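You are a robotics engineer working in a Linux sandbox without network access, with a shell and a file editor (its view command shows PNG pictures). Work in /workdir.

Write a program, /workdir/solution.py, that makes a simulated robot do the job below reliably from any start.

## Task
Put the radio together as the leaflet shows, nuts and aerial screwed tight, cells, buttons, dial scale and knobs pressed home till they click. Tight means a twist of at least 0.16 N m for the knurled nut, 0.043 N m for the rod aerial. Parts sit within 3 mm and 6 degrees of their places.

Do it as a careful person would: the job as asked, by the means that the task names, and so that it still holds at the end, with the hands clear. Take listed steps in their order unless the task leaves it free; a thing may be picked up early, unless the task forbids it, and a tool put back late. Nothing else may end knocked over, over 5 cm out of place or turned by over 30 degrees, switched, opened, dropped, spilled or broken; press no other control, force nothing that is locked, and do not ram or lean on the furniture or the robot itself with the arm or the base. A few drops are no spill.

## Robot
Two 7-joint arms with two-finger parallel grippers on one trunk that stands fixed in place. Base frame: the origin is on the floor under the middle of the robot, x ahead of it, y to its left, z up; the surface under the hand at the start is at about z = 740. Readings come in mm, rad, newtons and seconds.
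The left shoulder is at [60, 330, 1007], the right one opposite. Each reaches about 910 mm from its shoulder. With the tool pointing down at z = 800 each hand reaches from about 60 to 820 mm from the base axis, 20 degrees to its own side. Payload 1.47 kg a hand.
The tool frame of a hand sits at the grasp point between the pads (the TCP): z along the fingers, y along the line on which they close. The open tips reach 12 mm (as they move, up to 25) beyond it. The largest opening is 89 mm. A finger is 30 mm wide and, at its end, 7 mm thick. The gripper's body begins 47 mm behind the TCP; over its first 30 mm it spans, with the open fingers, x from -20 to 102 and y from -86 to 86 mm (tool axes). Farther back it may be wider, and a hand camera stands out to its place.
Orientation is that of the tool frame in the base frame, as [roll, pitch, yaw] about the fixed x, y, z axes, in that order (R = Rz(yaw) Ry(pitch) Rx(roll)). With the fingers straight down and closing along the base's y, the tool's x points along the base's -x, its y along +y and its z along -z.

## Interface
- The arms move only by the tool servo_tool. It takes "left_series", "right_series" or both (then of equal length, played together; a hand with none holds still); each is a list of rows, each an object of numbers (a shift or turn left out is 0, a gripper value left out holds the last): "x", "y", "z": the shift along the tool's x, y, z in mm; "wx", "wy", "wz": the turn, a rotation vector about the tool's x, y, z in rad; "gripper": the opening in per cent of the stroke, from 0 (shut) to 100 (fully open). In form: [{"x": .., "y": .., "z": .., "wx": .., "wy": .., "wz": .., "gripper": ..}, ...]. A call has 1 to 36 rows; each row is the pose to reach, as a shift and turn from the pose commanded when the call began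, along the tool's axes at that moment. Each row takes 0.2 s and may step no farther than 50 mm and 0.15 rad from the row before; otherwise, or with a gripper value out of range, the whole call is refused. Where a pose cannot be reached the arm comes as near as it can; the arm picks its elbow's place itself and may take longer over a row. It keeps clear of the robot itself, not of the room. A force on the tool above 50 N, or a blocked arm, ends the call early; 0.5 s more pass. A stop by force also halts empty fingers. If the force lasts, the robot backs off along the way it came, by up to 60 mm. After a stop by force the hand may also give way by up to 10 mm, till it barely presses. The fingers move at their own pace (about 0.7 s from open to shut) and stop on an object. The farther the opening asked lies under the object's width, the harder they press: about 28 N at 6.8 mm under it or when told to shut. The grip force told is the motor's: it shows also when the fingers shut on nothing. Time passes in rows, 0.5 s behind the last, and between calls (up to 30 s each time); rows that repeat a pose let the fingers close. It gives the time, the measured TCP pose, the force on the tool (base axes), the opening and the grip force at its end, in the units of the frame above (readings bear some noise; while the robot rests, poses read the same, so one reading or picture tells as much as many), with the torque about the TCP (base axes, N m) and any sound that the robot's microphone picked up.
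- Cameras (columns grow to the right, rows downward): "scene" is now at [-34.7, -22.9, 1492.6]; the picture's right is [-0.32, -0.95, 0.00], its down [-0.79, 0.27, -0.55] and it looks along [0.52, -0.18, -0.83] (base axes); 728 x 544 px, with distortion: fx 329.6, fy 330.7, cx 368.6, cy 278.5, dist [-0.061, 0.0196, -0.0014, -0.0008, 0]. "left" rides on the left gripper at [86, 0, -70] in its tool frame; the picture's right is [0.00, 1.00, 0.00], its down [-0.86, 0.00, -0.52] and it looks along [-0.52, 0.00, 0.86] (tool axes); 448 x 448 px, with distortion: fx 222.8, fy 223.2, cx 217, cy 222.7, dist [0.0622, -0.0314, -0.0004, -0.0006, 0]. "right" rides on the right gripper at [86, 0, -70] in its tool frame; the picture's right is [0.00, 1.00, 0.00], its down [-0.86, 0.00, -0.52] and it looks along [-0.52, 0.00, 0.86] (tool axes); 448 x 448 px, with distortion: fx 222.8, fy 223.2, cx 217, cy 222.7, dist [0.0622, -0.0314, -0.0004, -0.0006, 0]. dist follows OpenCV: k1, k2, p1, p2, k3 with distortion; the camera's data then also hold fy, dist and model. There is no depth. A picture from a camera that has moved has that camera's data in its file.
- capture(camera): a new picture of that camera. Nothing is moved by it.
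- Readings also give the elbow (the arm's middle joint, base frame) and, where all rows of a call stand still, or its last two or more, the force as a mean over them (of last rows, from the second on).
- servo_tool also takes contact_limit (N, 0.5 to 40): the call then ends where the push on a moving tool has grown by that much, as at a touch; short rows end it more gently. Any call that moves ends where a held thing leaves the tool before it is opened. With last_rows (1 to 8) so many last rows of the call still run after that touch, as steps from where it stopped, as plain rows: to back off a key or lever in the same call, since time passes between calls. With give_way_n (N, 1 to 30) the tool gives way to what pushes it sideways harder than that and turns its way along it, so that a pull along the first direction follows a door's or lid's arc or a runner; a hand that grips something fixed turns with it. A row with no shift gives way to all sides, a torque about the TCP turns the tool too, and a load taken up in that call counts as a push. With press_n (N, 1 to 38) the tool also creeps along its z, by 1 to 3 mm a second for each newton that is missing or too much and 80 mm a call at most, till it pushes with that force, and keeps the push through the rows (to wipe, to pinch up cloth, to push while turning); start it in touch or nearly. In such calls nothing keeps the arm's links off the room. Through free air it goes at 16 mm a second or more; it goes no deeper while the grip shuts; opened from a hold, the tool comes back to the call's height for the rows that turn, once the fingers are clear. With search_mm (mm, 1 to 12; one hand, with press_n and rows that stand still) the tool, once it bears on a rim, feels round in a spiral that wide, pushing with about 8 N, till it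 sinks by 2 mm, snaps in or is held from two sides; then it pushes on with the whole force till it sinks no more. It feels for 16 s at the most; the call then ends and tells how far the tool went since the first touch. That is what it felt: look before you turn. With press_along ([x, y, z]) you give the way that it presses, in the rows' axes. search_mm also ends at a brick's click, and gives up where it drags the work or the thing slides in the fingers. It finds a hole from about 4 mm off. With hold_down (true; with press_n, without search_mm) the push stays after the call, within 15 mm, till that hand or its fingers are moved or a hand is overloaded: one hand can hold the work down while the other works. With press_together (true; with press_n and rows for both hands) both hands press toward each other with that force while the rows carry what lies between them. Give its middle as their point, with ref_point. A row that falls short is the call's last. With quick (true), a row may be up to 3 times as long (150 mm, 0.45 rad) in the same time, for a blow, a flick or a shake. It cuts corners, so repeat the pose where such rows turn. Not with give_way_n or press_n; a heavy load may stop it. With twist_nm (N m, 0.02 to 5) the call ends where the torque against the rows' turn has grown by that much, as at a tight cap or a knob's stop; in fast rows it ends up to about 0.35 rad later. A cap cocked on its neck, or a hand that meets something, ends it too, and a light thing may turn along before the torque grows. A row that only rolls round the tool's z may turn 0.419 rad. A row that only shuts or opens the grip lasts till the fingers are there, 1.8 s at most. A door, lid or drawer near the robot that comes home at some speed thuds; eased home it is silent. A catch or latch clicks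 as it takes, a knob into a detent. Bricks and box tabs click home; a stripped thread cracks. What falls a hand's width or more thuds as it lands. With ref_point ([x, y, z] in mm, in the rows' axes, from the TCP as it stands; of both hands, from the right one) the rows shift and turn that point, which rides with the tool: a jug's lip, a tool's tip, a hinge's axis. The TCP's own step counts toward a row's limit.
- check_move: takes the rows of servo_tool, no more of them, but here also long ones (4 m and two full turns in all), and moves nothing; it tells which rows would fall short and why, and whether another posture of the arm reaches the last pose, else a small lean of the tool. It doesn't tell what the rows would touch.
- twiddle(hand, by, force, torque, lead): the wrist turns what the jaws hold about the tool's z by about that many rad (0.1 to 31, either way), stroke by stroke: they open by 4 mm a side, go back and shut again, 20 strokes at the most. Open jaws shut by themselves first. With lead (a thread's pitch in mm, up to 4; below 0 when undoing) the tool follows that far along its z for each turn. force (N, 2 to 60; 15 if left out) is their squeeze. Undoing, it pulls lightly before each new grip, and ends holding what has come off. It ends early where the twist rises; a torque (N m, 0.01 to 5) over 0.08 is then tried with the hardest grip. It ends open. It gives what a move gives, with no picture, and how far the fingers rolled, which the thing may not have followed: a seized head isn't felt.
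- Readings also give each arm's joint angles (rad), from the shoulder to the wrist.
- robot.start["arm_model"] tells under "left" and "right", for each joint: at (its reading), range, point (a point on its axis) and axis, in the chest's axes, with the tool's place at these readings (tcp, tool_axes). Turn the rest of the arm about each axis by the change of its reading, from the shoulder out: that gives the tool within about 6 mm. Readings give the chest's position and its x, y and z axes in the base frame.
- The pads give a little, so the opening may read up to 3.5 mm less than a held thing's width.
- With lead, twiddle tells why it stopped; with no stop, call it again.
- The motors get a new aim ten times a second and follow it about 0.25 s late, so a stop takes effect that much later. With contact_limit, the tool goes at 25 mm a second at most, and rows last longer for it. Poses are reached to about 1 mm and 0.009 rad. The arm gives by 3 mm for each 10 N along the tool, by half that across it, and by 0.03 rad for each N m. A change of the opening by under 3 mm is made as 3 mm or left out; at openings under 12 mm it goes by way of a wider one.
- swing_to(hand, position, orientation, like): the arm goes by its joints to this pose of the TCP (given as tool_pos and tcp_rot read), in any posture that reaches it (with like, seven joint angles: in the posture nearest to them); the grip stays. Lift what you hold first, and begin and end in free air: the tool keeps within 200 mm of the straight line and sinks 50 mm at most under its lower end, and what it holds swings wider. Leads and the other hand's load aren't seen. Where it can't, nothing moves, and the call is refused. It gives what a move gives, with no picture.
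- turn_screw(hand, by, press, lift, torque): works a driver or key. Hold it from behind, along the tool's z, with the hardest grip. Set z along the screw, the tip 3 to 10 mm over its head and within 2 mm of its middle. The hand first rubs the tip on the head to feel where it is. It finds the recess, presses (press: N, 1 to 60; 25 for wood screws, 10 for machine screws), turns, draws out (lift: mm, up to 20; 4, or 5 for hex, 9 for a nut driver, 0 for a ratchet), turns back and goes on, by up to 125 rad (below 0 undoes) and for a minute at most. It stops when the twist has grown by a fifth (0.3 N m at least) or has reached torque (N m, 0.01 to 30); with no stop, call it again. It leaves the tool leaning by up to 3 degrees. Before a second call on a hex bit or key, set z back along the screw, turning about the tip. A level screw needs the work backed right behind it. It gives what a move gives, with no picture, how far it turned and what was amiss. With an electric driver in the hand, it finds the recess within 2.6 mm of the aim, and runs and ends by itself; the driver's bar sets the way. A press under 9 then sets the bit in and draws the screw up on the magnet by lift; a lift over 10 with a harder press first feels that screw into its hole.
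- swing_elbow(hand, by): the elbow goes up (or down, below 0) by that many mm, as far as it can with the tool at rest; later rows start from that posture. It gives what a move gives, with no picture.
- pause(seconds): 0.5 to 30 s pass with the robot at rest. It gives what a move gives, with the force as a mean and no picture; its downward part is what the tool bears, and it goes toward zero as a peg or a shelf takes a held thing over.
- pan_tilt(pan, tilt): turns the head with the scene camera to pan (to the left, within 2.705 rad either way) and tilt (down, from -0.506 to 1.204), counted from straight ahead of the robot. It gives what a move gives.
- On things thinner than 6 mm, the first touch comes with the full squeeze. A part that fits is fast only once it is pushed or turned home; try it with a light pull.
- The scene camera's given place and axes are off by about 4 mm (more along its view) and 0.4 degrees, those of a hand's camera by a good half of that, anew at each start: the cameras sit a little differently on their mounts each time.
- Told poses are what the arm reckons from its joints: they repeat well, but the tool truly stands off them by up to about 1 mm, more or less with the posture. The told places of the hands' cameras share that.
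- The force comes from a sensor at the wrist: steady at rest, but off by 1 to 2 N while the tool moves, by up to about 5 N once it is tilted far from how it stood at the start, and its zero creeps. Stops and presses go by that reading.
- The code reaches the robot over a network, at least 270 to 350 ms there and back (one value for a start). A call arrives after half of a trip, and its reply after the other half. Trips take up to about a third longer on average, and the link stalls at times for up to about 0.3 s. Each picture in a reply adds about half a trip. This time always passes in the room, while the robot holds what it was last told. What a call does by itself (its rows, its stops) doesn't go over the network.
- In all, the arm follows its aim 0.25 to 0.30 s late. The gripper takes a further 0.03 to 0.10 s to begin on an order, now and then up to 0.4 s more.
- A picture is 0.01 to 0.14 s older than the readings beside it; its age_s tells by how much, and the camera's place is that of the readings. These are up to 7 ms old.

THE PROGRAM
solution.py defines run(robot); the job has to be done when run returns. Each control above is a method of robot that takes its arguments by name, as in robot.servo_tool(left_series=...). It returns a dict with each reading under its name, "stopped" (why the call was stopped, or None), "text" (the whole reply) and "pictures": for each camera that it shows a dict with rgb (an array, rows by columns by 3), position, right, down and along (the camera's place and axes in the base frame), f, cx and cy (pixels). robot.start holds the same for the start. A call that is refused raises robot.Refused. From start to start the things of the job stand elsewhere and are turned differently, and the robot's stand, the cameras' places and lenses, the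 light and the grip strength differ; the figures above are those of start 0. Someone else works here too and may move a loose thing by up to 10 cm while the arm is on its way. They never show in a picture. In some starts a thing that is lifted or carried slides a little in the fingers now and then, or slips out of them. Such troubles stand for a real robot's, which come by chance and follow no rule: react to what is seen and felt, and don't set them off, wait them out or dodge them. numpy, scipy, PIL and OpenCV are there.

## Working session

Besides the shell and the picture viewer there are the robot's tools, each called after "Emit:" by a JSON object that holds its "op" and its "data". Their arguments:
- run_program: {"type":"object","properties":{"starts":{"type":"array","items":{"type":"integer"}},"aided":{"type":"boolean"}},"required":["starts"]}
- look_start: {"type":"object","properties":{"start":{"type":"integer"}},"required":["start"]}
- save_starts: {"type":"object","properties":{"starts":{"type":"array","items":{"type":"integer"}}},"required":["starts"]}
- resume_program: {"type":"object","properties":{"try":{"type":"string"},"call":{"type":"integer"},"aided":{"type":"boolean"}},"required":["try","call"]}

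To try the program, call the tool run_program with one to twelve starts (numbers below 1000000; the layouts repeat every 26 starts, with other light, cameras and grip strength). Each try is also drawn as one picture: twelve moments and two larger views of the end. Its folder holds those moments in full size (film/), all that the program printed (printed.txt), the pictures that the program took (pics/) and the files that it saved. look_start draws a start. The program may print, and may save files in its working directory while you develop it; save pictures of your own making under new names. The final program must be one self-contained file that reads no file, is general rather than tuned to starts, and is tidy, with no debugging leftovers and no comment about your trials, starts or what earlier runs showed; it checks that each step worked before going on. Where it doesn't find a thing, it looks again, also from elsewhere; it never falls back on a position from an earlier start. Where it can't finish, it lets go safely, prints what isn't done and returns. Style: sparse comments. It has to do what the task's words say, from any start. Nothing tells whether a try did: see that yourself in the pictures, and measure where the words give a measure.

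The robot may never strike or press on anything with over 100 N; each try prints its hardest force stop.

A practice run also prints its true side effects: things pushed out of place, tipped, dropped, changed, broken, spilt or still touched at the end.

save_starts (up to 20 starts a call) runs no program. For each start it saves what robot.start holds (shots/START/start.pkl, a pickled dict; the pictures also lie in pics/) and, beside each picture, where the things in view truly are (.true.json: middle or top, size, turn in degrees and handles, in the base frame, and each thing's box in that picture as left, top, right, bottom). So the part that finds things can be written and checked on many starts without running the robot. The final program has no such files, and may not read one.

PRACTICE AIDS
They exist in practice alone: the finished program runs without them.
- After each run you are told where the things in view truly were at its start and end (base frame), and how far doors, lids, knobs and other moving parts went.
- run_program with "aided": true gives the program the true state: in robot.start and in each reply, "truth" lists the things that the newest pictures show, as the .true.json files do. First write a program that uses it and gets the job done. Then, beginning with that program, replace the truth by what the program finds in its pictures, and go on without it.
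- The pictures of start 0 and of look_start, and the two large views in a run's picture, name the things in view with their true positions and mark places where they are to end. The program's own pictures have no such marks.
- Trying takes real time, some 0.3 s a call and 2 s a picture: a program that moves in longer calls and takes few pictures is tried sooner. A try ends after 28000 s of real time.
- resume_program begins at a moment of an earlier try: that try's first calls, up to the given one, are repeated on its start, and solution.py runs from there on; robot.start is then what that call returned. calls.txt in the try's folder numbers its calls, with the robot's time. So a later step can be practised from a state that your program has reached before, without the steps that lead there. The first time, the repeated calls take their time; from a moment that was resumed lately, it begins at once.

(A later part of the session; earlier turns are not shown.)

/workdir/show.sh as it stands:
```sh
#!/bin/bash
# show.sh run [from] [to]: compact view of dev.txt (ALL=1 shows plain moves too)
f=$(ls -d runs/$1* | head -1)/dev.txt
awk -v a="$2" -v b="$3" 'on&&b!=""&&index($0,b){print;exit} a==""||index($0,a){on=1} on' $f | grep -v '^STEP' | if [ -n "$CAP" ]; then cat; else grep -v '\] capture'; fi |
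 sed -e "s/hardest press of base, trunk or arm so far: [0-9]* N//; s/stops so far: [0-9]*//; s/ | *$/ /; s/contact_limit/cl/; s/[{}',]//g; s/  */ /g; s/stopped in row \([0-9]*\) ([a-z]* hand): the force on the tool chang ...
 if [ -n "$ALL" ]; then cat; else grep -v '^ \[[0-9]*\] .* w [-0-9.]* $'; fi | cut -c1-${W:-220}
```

Emit:
{"op": "run_program", "data": {"starts": [61,62,63,64,68,74,75,76,78]}}

```text
start 61: the program ran to its end; ended at 1593 s after 684 calls; force stops 0; side effects: none; picture: runs/040_start61/film.png
truly, at the start (base frame, mm): radio chassis middle [439.0, -344.0, 796.0], turned -112.0 degrees; transformer middle [584.0, 50.0, 759.0], turned 137.0 degrees; square speaker middle [689.0, 198.0, 750.0], turned -172.0 degrees; amplifier board middle [654.0, -13.0, 783.0], turned -90.0 degrees; tuner board middle [655.0, -89.0, 778.0], turned -90.0 degrees; ferrite rod middle [518.0, 98.0, 754.0], turned -98.0 degrees; radio cabinet middle [606.0, -546.0, 784.0], turned -82.0 degrees; control panel middle [428.0, -600.0, 750.0], turned 89.0 degrees; carrying handle middle [625.0, -221.0, 758.0], turned 8.0 degrees; radio cell middle [638.0, 171.0, 753.0], turned -50.0 degrees; radio cell middle [705.0, -77.0, 753.0], turned -104.0 degrees; radio cell middle [409.0, -48.0, 753.0], turned 147.0 degrees; knurled nut middle [770.0, 66.0, 746.0], turned -42.0 degrees; knurled nut middle [469.0, -9.0, 754.0], turned -98.0 degrees; red band button middle [551.0, -98.0, 754.0], turned 164.0 degrees; yellow band button middle [700.0, -173.0, 746.0], turned 129.0 degrees
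truly, at the end (base frame, mm): radio chassis middle [440.0, -346.0, 796.0], turned -114.0 degrees; radio cabinet middle [440.0, -346.0, 790.0], turned -114.0 degrees; control panel middle [439.0, -346.0, 839.0], turned -114.0 degrees; carrying handle middle [440.0, -346.0, 856.0], turned 66.0 degrees; knurled nut middle [409.0, -414.0, 848.0], turned 12.0 degrees; knurled nut middle [470.0, -277.0, 848.0], turned -148.0 degrees; red band button middle [488.0, -308.0, 845.0], turned 53.0 degrees; blue band button middle [467.0, -356.0, 845.0], turned -33.0 degrees; volume knob middle [438.0, -279.0, 847.0], turned -94.0 degrees; tuning knob middle [389.0, -389.0, 847.0], turned -165.0 degrees; dial scale middle [414.0, -334.0, 850.0], turned -114.0 degrees; rod aerial middle [448.0, -398.0, 895.0], turned -116.0 degrees; battery carton middle [455.0, 518.0, 748.0], turned -95.0 degrees; brown return box right front ear middle [438.0, 615.0, 741.0], turned to -0.0 degrees (shut 90.0, open 0.0); earphone case middle [580.0, 513.0, 750.0], turned -90.0 degrees; brown return box right side middle [528.0, 615.0, 741.0], turned to 0.0 degrees (shut 90.0, open 0.0)
truly, parts that move: brown return box right front ear turns from 90 (shut) to 0 (open) degrees: -0 at the start, -0 to -0 on the way, -0 at the end; brown return box right side turns from 90 (shut) to 0 (open) degrees: 0 at the start, 0 to 0 on the way, 0 at the end
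20 done; amplifier: the amplifier has slipped out of the right hand ; real 2871 cpu 74 MB 451 calls 684 in calls 2701

start 62: the program ran to its end; ended at 1882 s after 818 calls; force stops 0; side effects: none; picture: runs/040_start62/film.png
truly, at the start (base frame, mm): radio chassis middle [540.0, -282.0, 796.0], turned -93.0 degrees; transformer middle [407.0, -76.0, 751.0], turned -83.0 degrees; square speaker middle [283.0, 143.0, 750.0], turned -137.0 degrees; amplifier board middle [654.0, -13.0, 783.0], turned -90.0 degrees; tuner board middle [655.0, -89.0, 778.0], turned -90.0 degrees; ferrite rod middle [413.0, -187.0, 746.0], turned -26.0 degrees; radio cabinet middle [667.0, -554.0, 784.0], turned 42.0 degrees; control panel middle [315.0, -374.0, 750.0], turned 56.0 degrees; carrying handle middle [653.0, -296.0, 758.0], turned -79.0 degrees; radio cell middle [549.0, -141.0, 761.0], turned -100.0 degrees; radio cell middle [702.0, 73.0, 758.0], turned -157.0 degrees; radio cell middle [774.0, 119.0, 753.0], turned 166.0 degrees; knurled nut middle [439.0, -280.0, 746.0], turned 19.0 degrees; red band button middle [501.0, 65.0, 754.0], turned -40.0 degrees; yellow band button middle [560.0, 215.0, 746.0], turned -11.0 degrees; blue band button middle [433.0, -100.0, 748.0], turned 93.0 degrees
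truly, at the end (base frame, mm): radio chassis middle [533.0, -281.0, 796.0], turned -96.0 degrees; radio cabinet middle [533.0, -281.0, 790.0], turned -96.0 degrees; control panel middle [533.0, -281.0, 839.0], turned -96.0 degrees; carrying handle middle [533.0, -282.0, 856.0], turned 84.0 degrees; knurled nut middle [525.0, -355.0, 848.0], turned -8.0 degrees; knurled nut middle [541.0, -206.0, 848.0], turned -127.0 degrees; red band button middle [567.0, -230.0, 845.0], turned -93.0 degrees; volume knob middle [511.0, -218.0, 847.0], turned -83.0 degrees; tuning knob middle [499.0, -338.0, 847.0], turned -82.0 degrees; dial scale middle [505.0, -278.0, 850.0], turned -96.0 degrees; rod aerial middle [557.0, -328.0, 895.0], turned -104.0 degrees; battery carton middle [455.0, 518.0, 748.0], turned -95.0 degrees; brown return box right front ear middle [438.0, 615.0, 741.0], turned to -0.0 degrees (shut 90.0, open 0.0); earphone case middle [580.0, 513.0, 750.0], turned -90.0 degrees; brown return box right side middle [528.0, 615.0, 741.0], turned to 0.0 degrees (shut 90.0, open 0.0); brown return box inner wall middle [390.0, 728.0, 741.0], turned to 0.0 degrees (shut 90.0, open 0.0)
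truly, parts that move: brown return box right front ear turns from 90 (shut) to 0 (open) degrees: -0 at the start, -0 to -0 on the way, -0 at the end; brown return box right side turns from 90 (shut) to 0 (open) degrees: 0 at the start, 0 to 0 on the way, 0 at the end; brown return box inner wall turns from 90 (shut) to 0 (open) degrees: 0 at the start, 0 to 0 on the way, 0 at the end
20 done; nut: the right hand cannot reach [ 707. -119.  819.] ; real 3355 cpu 101 MB 449 calls 818 in calls 3161

start 63: the program ran to its end; ended at 2135 s after 1113 calls; force stops 0; side effects: none; picture: runs/040_start63/film.png
truly, at the start (base frame, mm): radio chassis middle [608.0, -351.0, 796.0], turned 66.0 degrees; transformer middle [339.0, 0.0, 751.0], turned -53.0 degrees; square speaker middle [691.0, 173.0, 750.0], turned -99.0 degrees; amplifier board middle [699.0, -20.0, 783.0], turned -90.0 degrees; tuner board middle [700.0, -96.0, 778.0], turned -90.0 degrees; ferrite rod middle [338.0, 130.0, 746.0], turned -44.0 degrees; radio cabinet middle [753.0, -603.0, 784.0], turned 124.0 degrees; control panel middle [561.0, -611.0, 750.0], turned 58.0 degrees; carrying handle middle [395.0, -331.0, 758.0], turned -45.0 degrees; radio cell middle [524.0, -49.0, 761.0], turned 20.0 degrees; radio cell middle [639.0, -145.0, 761.0], turned -73.0 degrees; radio cell middle [412.0, -86.0, 753.0], turned 107.0 degrees; knurled nut middle [770.0, 29.0, 746.0], turned -67.0 degrees; knurled nut middle [555.0, -220.0, 746.0], turned -145.0 degrees; red band button middle [498.0, -235.0, 746.0], turned -10.0 degrees; yellow band button middle [784.0, -151.0, 746.0], turned -49.0 degrees
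truly, at the end (base frame, mm): radio chassis middle [611.0, -351.0, 796.0], turned 66.0 degrees; transformer middle [593.0, -389.0, 762.0], turned -114.0 degrees; square speaker middle [691.0, 173.0, 750.0], turned -99.0 degrees; amplifier board middle [699.0, -20.0, 783.0], turned -90.0 degrees; tuner board middle [700.0, -96.0, 778.0], turned -90.0 degrees; ferrite rod middle [338.0, 130.0, 746.0], turned -44.0 degrees; radio cabinet middle [391.0, -540.0, 784.0], turned -30.0 degrees; control panel middle [561.0, -611.0, 750.0], turned 58.0 degrees; carrying handle middle [395.0, -331.0, 758.0], turned -45.0 degrees; radio cell middle [524.0, -49.0, 761.0], turned 20.0 degrees; radio cell middle [639.0, -145.0, 761.0], turned -73.0 degrees; radio cell middle [412.0, -86.0, 753.0], turned 107.0 degrees; knurled nut middle [770.0, 29.0, 746.0], turned -67.0 degrees; knurled nut middle [555.0, -220.0, 746.0], turned -145.0 degrees; red band button middle [498.0, -235.0, 746.0], turned -10.0 degrees; yellow band button middle [784.0, -151.0, 746.0], turned -49.0 degrees
0 done; transformer: the transformer has slipped out of the right hand / transformer: the right hand met something over the transformer / transformer: the transformer is nowhere to be seen / transformer: the transformer is nowhere to be seen / transformer: the transformer is nowhere to be seen / transformer: the transformer is nowhere to be seen / transformer: the transformer is nowhere to be seen / trans ; real 2337 cpu 435 MB 451 calls 1113 in calls 1810

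start 64: the program ran to its end; ended at 1735 s after 795 calls; force stops 0; side effects: none; picture: runs/040_start64/film.png
truly, at the start (base frame, mm): radio chassis middle [538.0, -358.0, 796.0], turned -94.0 degrees; transformer middle [530.0, 180.0, 751.0], turned -72.0 degrees; square speaker middle [833.0, 34.0, 750.0], turned -111.0 degrees; amplifier board middle [695.0, -58.0, 783.0], turned -89.0 degrees; tuner board middle [697.0, -134.0, 778.0], turned -89.0 degrees; ferrite rod middle [384.0, -300.0, 746.0], turned -124.0 degrees; radio cabinet middle [782.0, -609.0, 784.0], turned 173.0 degrees; control panel middle [492.0, -625.0, 750.0], turned 119.0 degrees; carrying handle middle [661.0, -424.0, 758.0], turned -92.0 degrees; radio cell middle [604.0, 68.0, 761.0], turned 52.0 degrees; radio cell middle [358.0, -153.0, 753.0], turned -3.0 degrees; radio cell middle [714.0, -347.0, 753.0], turned 69.0 degrees; knurled nut middle [444.0, -409.0, 746.0], turned 39.0 degrees; knurled nut middle [661.0, 126.0, 746.0], turned 28.0 degrees; red band button middle [348.0, -75.0, 746.0], turned -124.0 degrees; yellow band button middle [367.0, -195.0, 746.0], turned 52.0 degrees
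truly, at the end (base frame, mm): radio chassis middle [536.0, -355.0, 796.0], turned -95.0 degrees; radio cabinet middle [536.0, -355.0, 790.0], turned -95.0 degrees; control panel middle [536.0, -355.0, 839.0], turned -95.0 degrees; carrying handle middle [536.0, -356.0, 856.0], turned 85.0 degrees; knurled nut middle [542.0, -281.0, 848.0], turned 177.0 degrees; knurled nut middle [530.0, -430.0, 848.0], turned 74.0 degrees; red band button middle [569.0, -304.0, 845.0], turned -173.0 degrees; yellow band button middle [567.0, -330.0, 845.0], turned 33.0 degrees; volume knob middle [513.0, -293.0, 847.0], turned -131.0 degrees; tuning knob middle [503.0, -413.0, 847.0], turned 51.0 degrees; dial scale middle [508.0, -353.0, 850.0], turned -95.0 degrees; rod aerial middle [561.0, -401.0, 895.0], turned -88.0 degrees; battery carton middle [505.0, 468.0, 748.0], turned -95.0 degrees; brown return box right front ear middle [488.0, 565.0, 741.0], turned to -0.0 degrees (shut 90.0, open 0.0); brown return box inner wall middle [440.0, 678.0, 741.0], turned to 0.0 degrees (shut 90.0, open 0.0); brown return box wall top middle [465.0, 678.0, 741.0], turned to -0.0 degrees (shut 90.0, open 0.0)
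truly, parts that move: brown return box right front ear turns from 90 (shut) to 0 (open) degrees: -0 at the start, -0 to -0 on the way, -0 at the end; brown return box inner wall turns from 90 (shut) to 0 (open) degrees: 0 at the start, 0 to 0 on the way, 0 at the end; brown return box wall top turns from 90 (shut) to 0 (open) degrees: -0 at the start, -0 to -0 on the way, -0 at the end
20 done; cell: the cell has slipped out of the right hand / nut: the nut has slipped out of the left hand ; real 2990 cpu 85 MB 451 calls 795 in calls 2838

start 68: the program ran to its end; ended at 1522 s after 656 calls; force stops 0; side effects: none; picture: runs/040_start68/film.png
truly, at the start (base frame, mm): radio chassis middle [485.0, -373.0, 796.0], turned -1.0 degrees; transformer middle [451.0, -66.0, 751.0], turned 127.0 degrees; square speaker middle [445.0, -246.0, 750.0], turned 153.0 degrees; amplifier board middle [704.0, -63.0, 783.0], turned -90.0 degrees; tuner board middle [705.0, -139.0, 778.0], turned -90.0 degrees; ferrite rod middle [542.0, 109.0, 747.0], turned 175.0 degrees; radio cabinet middle [823.0, -582.0, 784.0], turned 3.0 degrees; control panel middle [620.0, -563.0, 750.0], turned -97.0 degrees; carrying handle middle [704.0, -331.0, 758.0], turned 40.0 degrees; radio cell middle [601.0, -203.0, 761.0], turned 40.0 degrees; radio cell middle [596.0, 165.0, 753.0], turned 135.0 degrees; radio cell middle [731.0, 66.0, 761.0], turned -167.0 degrees; knurled nut middle [739.0, -442.0, 746.0], turned -136.0 degrees; knurled nut middle [318.0, -90.0, 746.0], turned 33.0 degrees; red band button middle [655.0, 103.0, 746.0], turned 14.0 degrees; yellow band button middle [768.0, -13.0, 746.0], turned -67.0 degrees
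truly, at the end (base frame, mm): radio chassis middle [481.0, -382.0, 796.0], turned -9.0 degrees; radio cabinet middle [481.0, -382.0, 790.0], turned -9.0 degrees; control panel middle [480.0, -381.0, 839.0], turned -9.0 degrees; carrying handle middle [481.0, -382.0, 856.0], turned -9.0 degrees; knurled nut middle [406.0, -370.0, 848.0], turned -159.0 degrees; knurled nut middle [555.0, -393.0, 848.0], turned -39.0 degrees; red band button middle [431.0, -345.0, 845.0], turned 29.0 degrees; yellow band button middle [457.0, -348.0, 845.0], turned -156.0 degrees; blue band button middle [483.0, -352.0, 845.0], turned -154.0 degrees; volume knob middle [417.0, -400.0, 847.0], turned -1.0 degrees; tuning knob middle [536.0, -418.0, 847.0], turned 53.0 degrees; dial scale middle [476.0, -409.0, 850.0], turned -8.0 degrees; rod aerial middle [528.0, -359.0, 895.0], turned -105.0 degrees; battery carton middle [505.0, 468.0, 748.0], turned -95.0 degrees; brown return box right front ear middle [488.0, 565.0, 741.0], turned to -0.0 degrees (shut 90.0, open 0.0); brown return box inner wall middle [441.0, 678.0, 741.0], turned to 0.0 degrees (shut 90.0, open 0.0)
truly, parts that move: brown return box right front ear turns from 90 (shut) to 0 (open) degrees: -0 at the start, -0 to -0 on the way, -0 at the end; brown return box inner wall turns from 90 (shut) to 0 (open) degrees: 0 at the start, 0 to 0 on the way, 0 at the end
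20 done;  ; real 2752 cpu 68 MB 451 calls 656 in calls 2603

start 74: the program ran to its end; ended at 1608 s after 708 calls; force stops 0; side effects: none; picture: runs/040_start74/film.png
truly, at the start (base frame, mm): radio chassis middle [561.0, -285.0, 796.0], turned -92.0 degrees; transformer middle [478.0, -128.0, 759.0], turned 164.0 degrees; square speaker middle [841.0, 80.0, 750.0], turned 65.0 degrees; amplifier board middle [654.0, -13.0, 783.0], turned -90.0 degrees; tuner board middle [655.0, -89.0, 778.0], turned -90.0 degrees; ferrite rod middle [713.0, 198.0, 746.0], turned -7.0 degrees; radio cabinet middle [721.0, -552.0, 784.0], turned 158.0 degrees; control panel middle [436.0, -506.0, 750.0], turned 79.0 degrees; carrying handle middle [720.0, -139.0, 758.0], turned 90.0 degrees; radio cell middle [670.0, -323.0, 753.0], turned 99.0 degrees; radio cell middle [298.0, -264.0, 753.0], turned 92.0 degrees; radio cell middle [312.0, 1.0, 753.0], turned -175.0 degrees; knurled nut middle [729.0, 88.0, 746.0], turned 8.0 degrees; knurled nut middle [435.0, -252.0, 746.0], turned -51.0 degrees; red band button middle [478.0, -267.0, 746.0], turned -14.0 degrees; yellow band button middle [479.0, -221.0, 746.0], turned 32.0 degrees
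truly, at the end (base frame, mm): radio chassis middle [559.0, -291.0, 796.0], turned -94.0 degrees; radio cabinet middle [559.0, -291.0, 790.0], turned -94.0 degrees; control panel middle [558.0, -290.0, 839.0], turned -94.0 degrees; carrying handle middle [559.0, -290.0, 856.0], turned 86.0 degrees; knurled nut middle [553.0, -366.0, 848.0], turned 142.0 degrees; knurled nut middle [564.0, -216.0, 848.0], turned -88.0 degrees; red band button middle [591.0, -239.0, 845.0], turned -174.0 degrees; volume knob middle [535.0, -228.0, 847.0], turned 88.0 degrees; tuning knob middle [526.0, -348.0, 847.0], turned 158.0 degrees; dial scale middle [530.0, -288.0, 850.0], turned -94.0 degrees; rod aerial middle [584.0, -336.0, 895.0], turned -110.0 degrees; battery carton middle [455.0, 518.0, 748.0], turned -95.0 degrees; earphone case middle [580.0, 513.0, 750.0], turned -90.0 degrees; brown return box right side middle [528.0, 615.0, 741.0], turned to 0.0 degrees (shut 90.0, open 0.0)
truly, parts that move: brown return box right side turns from 90 (shut) to 0 (open) degrees: 0 at the start, 0 to 0 on the way, 0 at the end
20 done; panel: the panel has slipped out of the right hand ; real 2869 cpu 78 MB 451 calls 708 in calls 2698

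start 75: the program ran to its end; ended at 1693 s after 748 calls; force stops 0; side effects: none; picture: runs/040_start75/film.png
truly, at the start (base frame, mm): radio chassis middle [548.0, -310.0, 796.0], turned -89.0 degrees; transformer middle [411.0, -165.0, 751.0], turned -37.0 degrees; square speaker middle [496.0, -35.0, 757.0], turned 53.0 degrees; amplifier board middle [704.0, -13.0, 783.0], turned -90.0 degrees; tuner board middle [705.0, -89.0, 778.0], turned -90.0 degrees; ferrite rod middle [701.0, 181.0, 746.0], turned -49.0 degrees; radio cabinet middle [654.0, -517.0, 784.0], turned 109.0 degrees; control panel middle [403.0, -504.0, 750.0], turned 26.0 degrees; carrying handle middle [669.0, -303.0, 758.0], turned -107.0 degrees; radio cell middle [642.0, -129.0, 761.0], turned 10.0 degrees; radio cell middle [351.0, -65.0, 753.0], turned 16.0 degrees; radio cell middle [850.0, 65.0, 753.0], turned -99.0 degrees; knurled nut middle [747.0, -365.0, 746.0], turned 67.0 degrees; knurled nut middle [610.0, 34.0, 754.0], turned 160.0 degrees; red band button middle [595.0, -192.0, 746.0], turned 121.0 degrees; yellow band button middle [441.0, 123.0, 746.0], turned 2.0 degrees
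truly, at the end (base frame, mm): radio chassis middle [545.0, -310.0, 796.0], turned -91.0 degrees; ferrite rod middle [570.0, -310.0, 797.0], turned 89.0 degrees; radio cabinet middle [545.0, -310.0, 790.0], turned -91.0 degrees; control panel middle [545.0, -310.0, 839.0], turned -91.0 degrees; carrying handle middle [545.0, -310.0, 856.0], turned -91.0 degrees; knurled nut middle [546.0, -235.0, 848.0], turned 16.0 degrees; knurled nut middle [544.0, -385.0, 848.0], turned 110.0 degrees; red band button middle [575.0, -256.0, 845.0], turned 30.0 degrees; yellow band button middle [575.0, -282.0, 845.0], turned -48.0 degrees; volume knob middle [518.0, -249.0, 847.0], turned -160.0 degrees; tuning knob middle [516.0, -369.0, 847.0], turned 151.0 degrees; dial scale middle [517.0, -309.0, 850.0], turned -91.0 degrees; rod aerial middle [574.0, -354.0, 895.0], turned -88.0 degrees; battery carton middle [505.0, 518.0, 748.0], turned -95.0 degrees; brown return box right front ear middle [488.0, 615.0, 741.0], turned to -0.0 degrees (shut 90.0, open 0.0)
truly, parts that move: brown return box right front ear turns from 90 (shut) to 0 (open) degrees: -0 at the start, -0 to -0 on the way, -0 at the end
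20 done;  ; real 3074 cpu 82 MB 450 calls 748 in calls 2893

start 76: the program ran to its end; ended at 1696 s after 755 calls; force stops 0; side effects: none; picture: runs/040_start76/film.png
truly, at the start (base frame, mm): radio chassis middle [447.0, -328.0, 796.0], turned -10.0 degrees; transformer middle [660.0, 136.0, 751.0], turned 37.0 degrees; square speaker middle [575.0, -169.0, 758.0], turned 109.0 degrees; amplifier board middle [654.0, -63.0, 783.0], turned -90.0 degrees; tuner board middle [655.0, -139.0, 778.0], turned -90.0 degrees; ferrite rod middle [360.0, -222.0, 746.0], turned 20.0 degrees; radio cabinet middle [639.0, -585.0, 784.0], turned -85.0 degrees; control panel middle [468.0, -589.0, 750.0], turned -123.0 degrees; carrying handle middle [656.0, -373.0, 758.0], turned 85.0 degrees; radio cell middle [589.0, 66.0, 761.0], turned 32.0 degrees; radio cell middle [374.0, -52.0, 753.0], turned -20.0 degrees; radio cell middle [755.0, -29.0, 753.0], turned -111.0 degrees; knurled nut middle [596.0, -421.0, 746.0], turned 8.0 degrees; knurled nut middle [361.0, -416.0, 746.0], turned 1.0 degrees; red band button middle [835.0, -128.0, 746.0], turned 97.0 degrees; yellow band button middle [384.0, 144.0, 746.0], turned -116.0 degrees
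truly, at the end (base frame, mm): radio chassis middle [445.0, -329.0, 796.0], turned -10.0 degrees; square speaker middle [403.0, -347.0, 780.0], turned -100.0 degrees; amplifier board middle [480.0, -343.0, 786.0], turned -10.0 degrees; tuner board middle [479.0, -368.0, 781.0], turned -10.0 degrees; ferrite rod middle [449.0, -304.0, 797.0], turned -10.0 degrees; radio cabinet middle [445.0, -329.0, 790.0], turned -10.0 degrees; control panel middle [445.0, -330.0, 839.0], turned -10.0 degrees; carrying handle middle [445.0, -330.0, 856.0], turned -10.0 degrees; radio cell middle [449.0, -305.0, 764.0], turned -10.0 degrees; radio cell middle [397.0, -295.0, 764.0], turned -10.0 degrees; radio cell middle [501.0, -314.0, 764.0], turned -10.0 degrees; knurled nut middle [518.0, -342.0, 848.0], turned -47.0 degrees; knurled nut middle [371.0, -316.0, 848.0], turned 56.0 degrees; red band button middle [397.0, -292.0, 845.0], turned 1.0 degrees; yellow band button middle [423.0, -296.0, 845.0], turned -98.0 degrees; blue band button middle [448.0, -301.0, 845.0], turned 112.0 degrees
20 done; tuner: the tuner has slipped out of the right hand / nut: the nut has slipped out of the right hand ; real 3085 cpu 94 MB 450 calls 755 in calls 2891

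start 78: the program ran to its end; ended at 1551 s after 702 calls; force stops 0; side effects: none; picture: runs/040_start78/film.png
truly, at the start (base frame, mm): radio chassis middle [556.0, -286.0, 796.0], turned -90.0 degrees; transformer middle [701.0, 112.0, 755.0], turned -24.0 degrees; square speaker middle [278.0, -59.0, 750.0], turned -140.0 degrees; amplifier board middle [654.0, -13.0, 783.0], turned -90.0 degrees; tuner board middle [655.0, -89.0, 778.0], turned -90.0 degrees; ferrite rod middle [534.0, 65.0, 754.0], turned -90.0 degrees; radio cabinet middle [683.0, -544.0, 784.0], turned -123.0 degrees; control panel middle [489.0, -553.0, 750.0], turned 86.0 degrees; carrying handle middle [645.0, -295.0, 758.0], turned -90.0 degrees; radio cell middle [759.0, 71.0, 753.0], turned 39.0 degrees; radio cell middle [374.0, 96.0, 753.0], turned 59.0 degrees; radio cell middle [620.0, 113.0, 761.0], turned -40.0 degrees; knurled nut middle [711.0, -270.0, 746.0], turned 161.0 degrees; knurled nut middle [405.0, -104.0, 746.0], turned 156.0 degrees; red band button middle [602.0, -67.0, 754.0], turned -171.0 degrees; yellow band button middle [708.0, -129.0, 746.0], turned -19.0 degrees
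truly, at the end (base frame, mm): radio chassis middle [553.0, -291.0, 796.0], turned -91.0 degrees; radio cabinet middle [553.0, -291.0, 790.0], turned -91.0 degrees; control panel middle [553.0, -291.0, 839.0], turned -91.0 degrees; carrying handle middle [554.0, -292.0, 856.0], turned -91.0 degrees; radio cell middle [578.0, -292.0, 764.0], turned -91.0 degrees; knurled nut middle [555.0, -216.0, 848.0], turned 141.0 degrees; knurled nut middle [552.0, -366.0, 848.0], turned 102.0 degrees; red band button middle [583.0, -238.0, 845.0], turned 124.0 degrees; yellow band button middle [583.0, -264.0, 845.0], turned -12.0 degrees; volume knob middle [526.0, -230.0, 847.0], turned -160.0 degrees; tuning knob middle [524.0, -350.0, 847.0], turned -178.0 degrees; dial scale middle [525.0, -290.0, 850.0], turned -91.0 degrees; rod aerial middle [581.0, -336.0, 895.0], turned -102.0 degrees; battery carton middle [455.0, 518.0, 748.0], turned -95.0 degrees; earphone case middle [580.0, 513.0, 750.0], turned -90.0 degrees
20 done;  ; real 2750 cpu 81 MB 450 calls 702 in calls 2586
```

```bash
cd /workdir && ./show.sh 040_start63 | head -120
```

```text
right [0.88 0.36 -0.42 4.9 -3.46 5.39]
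left [-0.11 1.08 3.47 -3.21 0.21 -8.05]
survey tray 0.63 [613 -37 760] | leaflet 0.00 [915 -222 871] | cabinet 0.71 [754 -604 784] | panel 0.79 [562 -612 750] | chassis 0.61 [608 -350 797] | handle 0.56 [394 -333 758] | cell 0.80 [412 -89 752] | cell 0.79 [638
ways [np.float64(0.62) np.float64(0.31)]
calibrate 4 [-0.99 0.49 -0.15 3.5 -2.1 6.59] [607.43 -350.51 740.03] 65.94718087171093
 room panel 1.1 1.1
 room handle 0.1 0.1
 room nut 0.0 0.0
 room red button 0.0 0.0
 room tuning knob 0.1 0.1
 room aerial 2.1 2.1
=== 0 transformer at call 37
 locate transformer True 0.67 [338.6 0.14 750.9] moved [0.06 3.1 0.] tilt 0.0 
 load kept 0.60 [0.06 -0.3 0.05 -0.23 0.15 -0.31]
 radio 0.64 [-0.22 -0.16 -0.12 -0.08]
 [53] 121.0 servo r 21 cl: 4 [588.5 -391.5 841.9] F [0.1 -0.1 0.0] w 0.0 stopped in row 13 (right hand): the held thing left the tool the measured one
transformer: the transformer has slipped out of the right hand
 locate transformer True 0.38 [588.49 -386.78 769.29] moved [-1.08 1.47 8.38] tilt 100.7 BARE
 locate transformer True 0.49 [587.17 -388.89 765.01] moved [-2.39 -0.64 4.09] tilt 17.4 BARE
 tight [7. 7. 7. 5. 3. 3. 2. 2.]
 locate transformer False
 locate transformer False
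 locate transformer True 0.43 [587.48 -388.43 765.04] moved [0.3 0.47 4.12] tilt 17.8 BARE
 locate transformer True 0.51 [587.27 -388.37 764.5] moved [0.1 0.52 3.59] tilt 19.1 BARE
 tight [7. 7. 7. 4. 3. 1. 1. 1.]
 locate transformer False
 tight [1. 2. 1. -1.]
 [83] 172.2 servo r 6 cl: 5 [574.3 -388.7 799.6] F [0.9 -0.5 0.1] w 30.8 TOUCH 6
 [84] 173.4 servo r 2 cl: 5 [574.1 -388.5 799.4] F [0.9 -0.5 0.7] w 30.8 TOUCH 2
transformer: the right hand met something over the transformer
 locate transformer False
 locate transformer False
 locate transformer False
 locate transformer False
 locate transformer False
 locate transformer False
 locate transformer False
 locate transformer False
 locate transformer False
 locate transformer True 0.42 [755.08 -595.96 762.88] moved [1.44 7.99 12.88] tilt 38.7 
 locate transformer False
 locate transformer False
 locate transformer True 0.37 [597.52 -315.41 767.1] moved [-9.73 35.14 6.18] tilt 27.8 BARE
 locate transformer False
 locate transformer False
 locate transformer False
 locate transformer False
 locate transformer False
transformer: the transformer is nowhere to be seen
 locate transformer False
 locate transformer False
 locate transformer False
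 locate transformer False
 locate transformer False
 locate transformer False
 locate transformer False
 locate transformer False
 locate transformer False
transformer: the transformer is nowhere to be seen
 locate transformer False
 locate transformer False
 locate transformer False
 locate transformer False
 locate transformer False
 locate transformer False
 locate transformer True 0.35 [753.23 -604.61 755.72] moved [-0.4 -0.66 5.72] tilt 28.9 
 locate transformer True 0.41 [716.13 -634.11 753.32] moved [-37.5 -30.16 3.32] tilt 11.4 
 fetch transformer 
 locate transformer False
 fetch cabinet 
 locate cabinet True 0.84 [753.41 -602.69 784.] moved [-0.23 1.26 0.] tilt 0.0 
 [278] 526.9 servo r 8 cl: 2.5 [388.7 -487.8 834.6] F [-1.1 -0.7 0.2] w 3.3 TOUCH 8
 fetch transformer 
 locate transformer False
 locate transformer False
 locate transformer True 0.4 [724.81 -623.07 756.12] moved [8.67 11.04 6.12] tilt 111.3 
 locate transformer False
 locate transformer False
 locate transformer True 0.37 [433.7 -534.18 755.02] moved [126.2 -46.11 5.02] tilt 74.6 
 locate transformer False
 locate transformer False
 locate transformer False
 locate transformer False
 locate transformer False
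 locate transformer False
 locate transformer False
 locate transformer False
 locate transformer True 0.38 [684.25 -330.39 757.15] moved [77. 20.15 -3.76] tilt 51.0 BARE
 locate transformer False
 locate transformer False
 locate transformer True 0.42 [724.9 -621.54 756.44] moved [8.77 12.57 6.44] tilt 123.8 
 locate transformer False
 locate transformer False
 locate transformer True 0.38 [731.8 -578.74 756.24] moved [6.89 42.8 6.24] tilt 104.3 
 locate transformer False
 locate transformer False
 locate transformer False
 locate transformer False
 locate transformer False
 locate transformer False
 locate transformer False
 locate transformer False
 locate transformer False
 locate transformer False
 locate transformer False
 locate transformer False
 locate transformer False
 locate transformer False
 locate transformer True 0.4 [732.1 -609.7 751.35] moved [7.19 11.84 1.35] tilt 3.9 
 locate transformer False
 locate transformer False
 locate transformer True 0.37 [737.89 -600.25 758.98] moved [5.79 9.45 8.98] tilt 97.5 
 locate transformer False
 locate transformer False
 locate transformer True 0.48 [588.51 -608.56 765.63] moved [147.52 -21.97 15.63] tilt 103.5 BARE
 locate transformer False
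 locate transformer False
 locate transformer False
 locate transformer False
 locate transformer False
```

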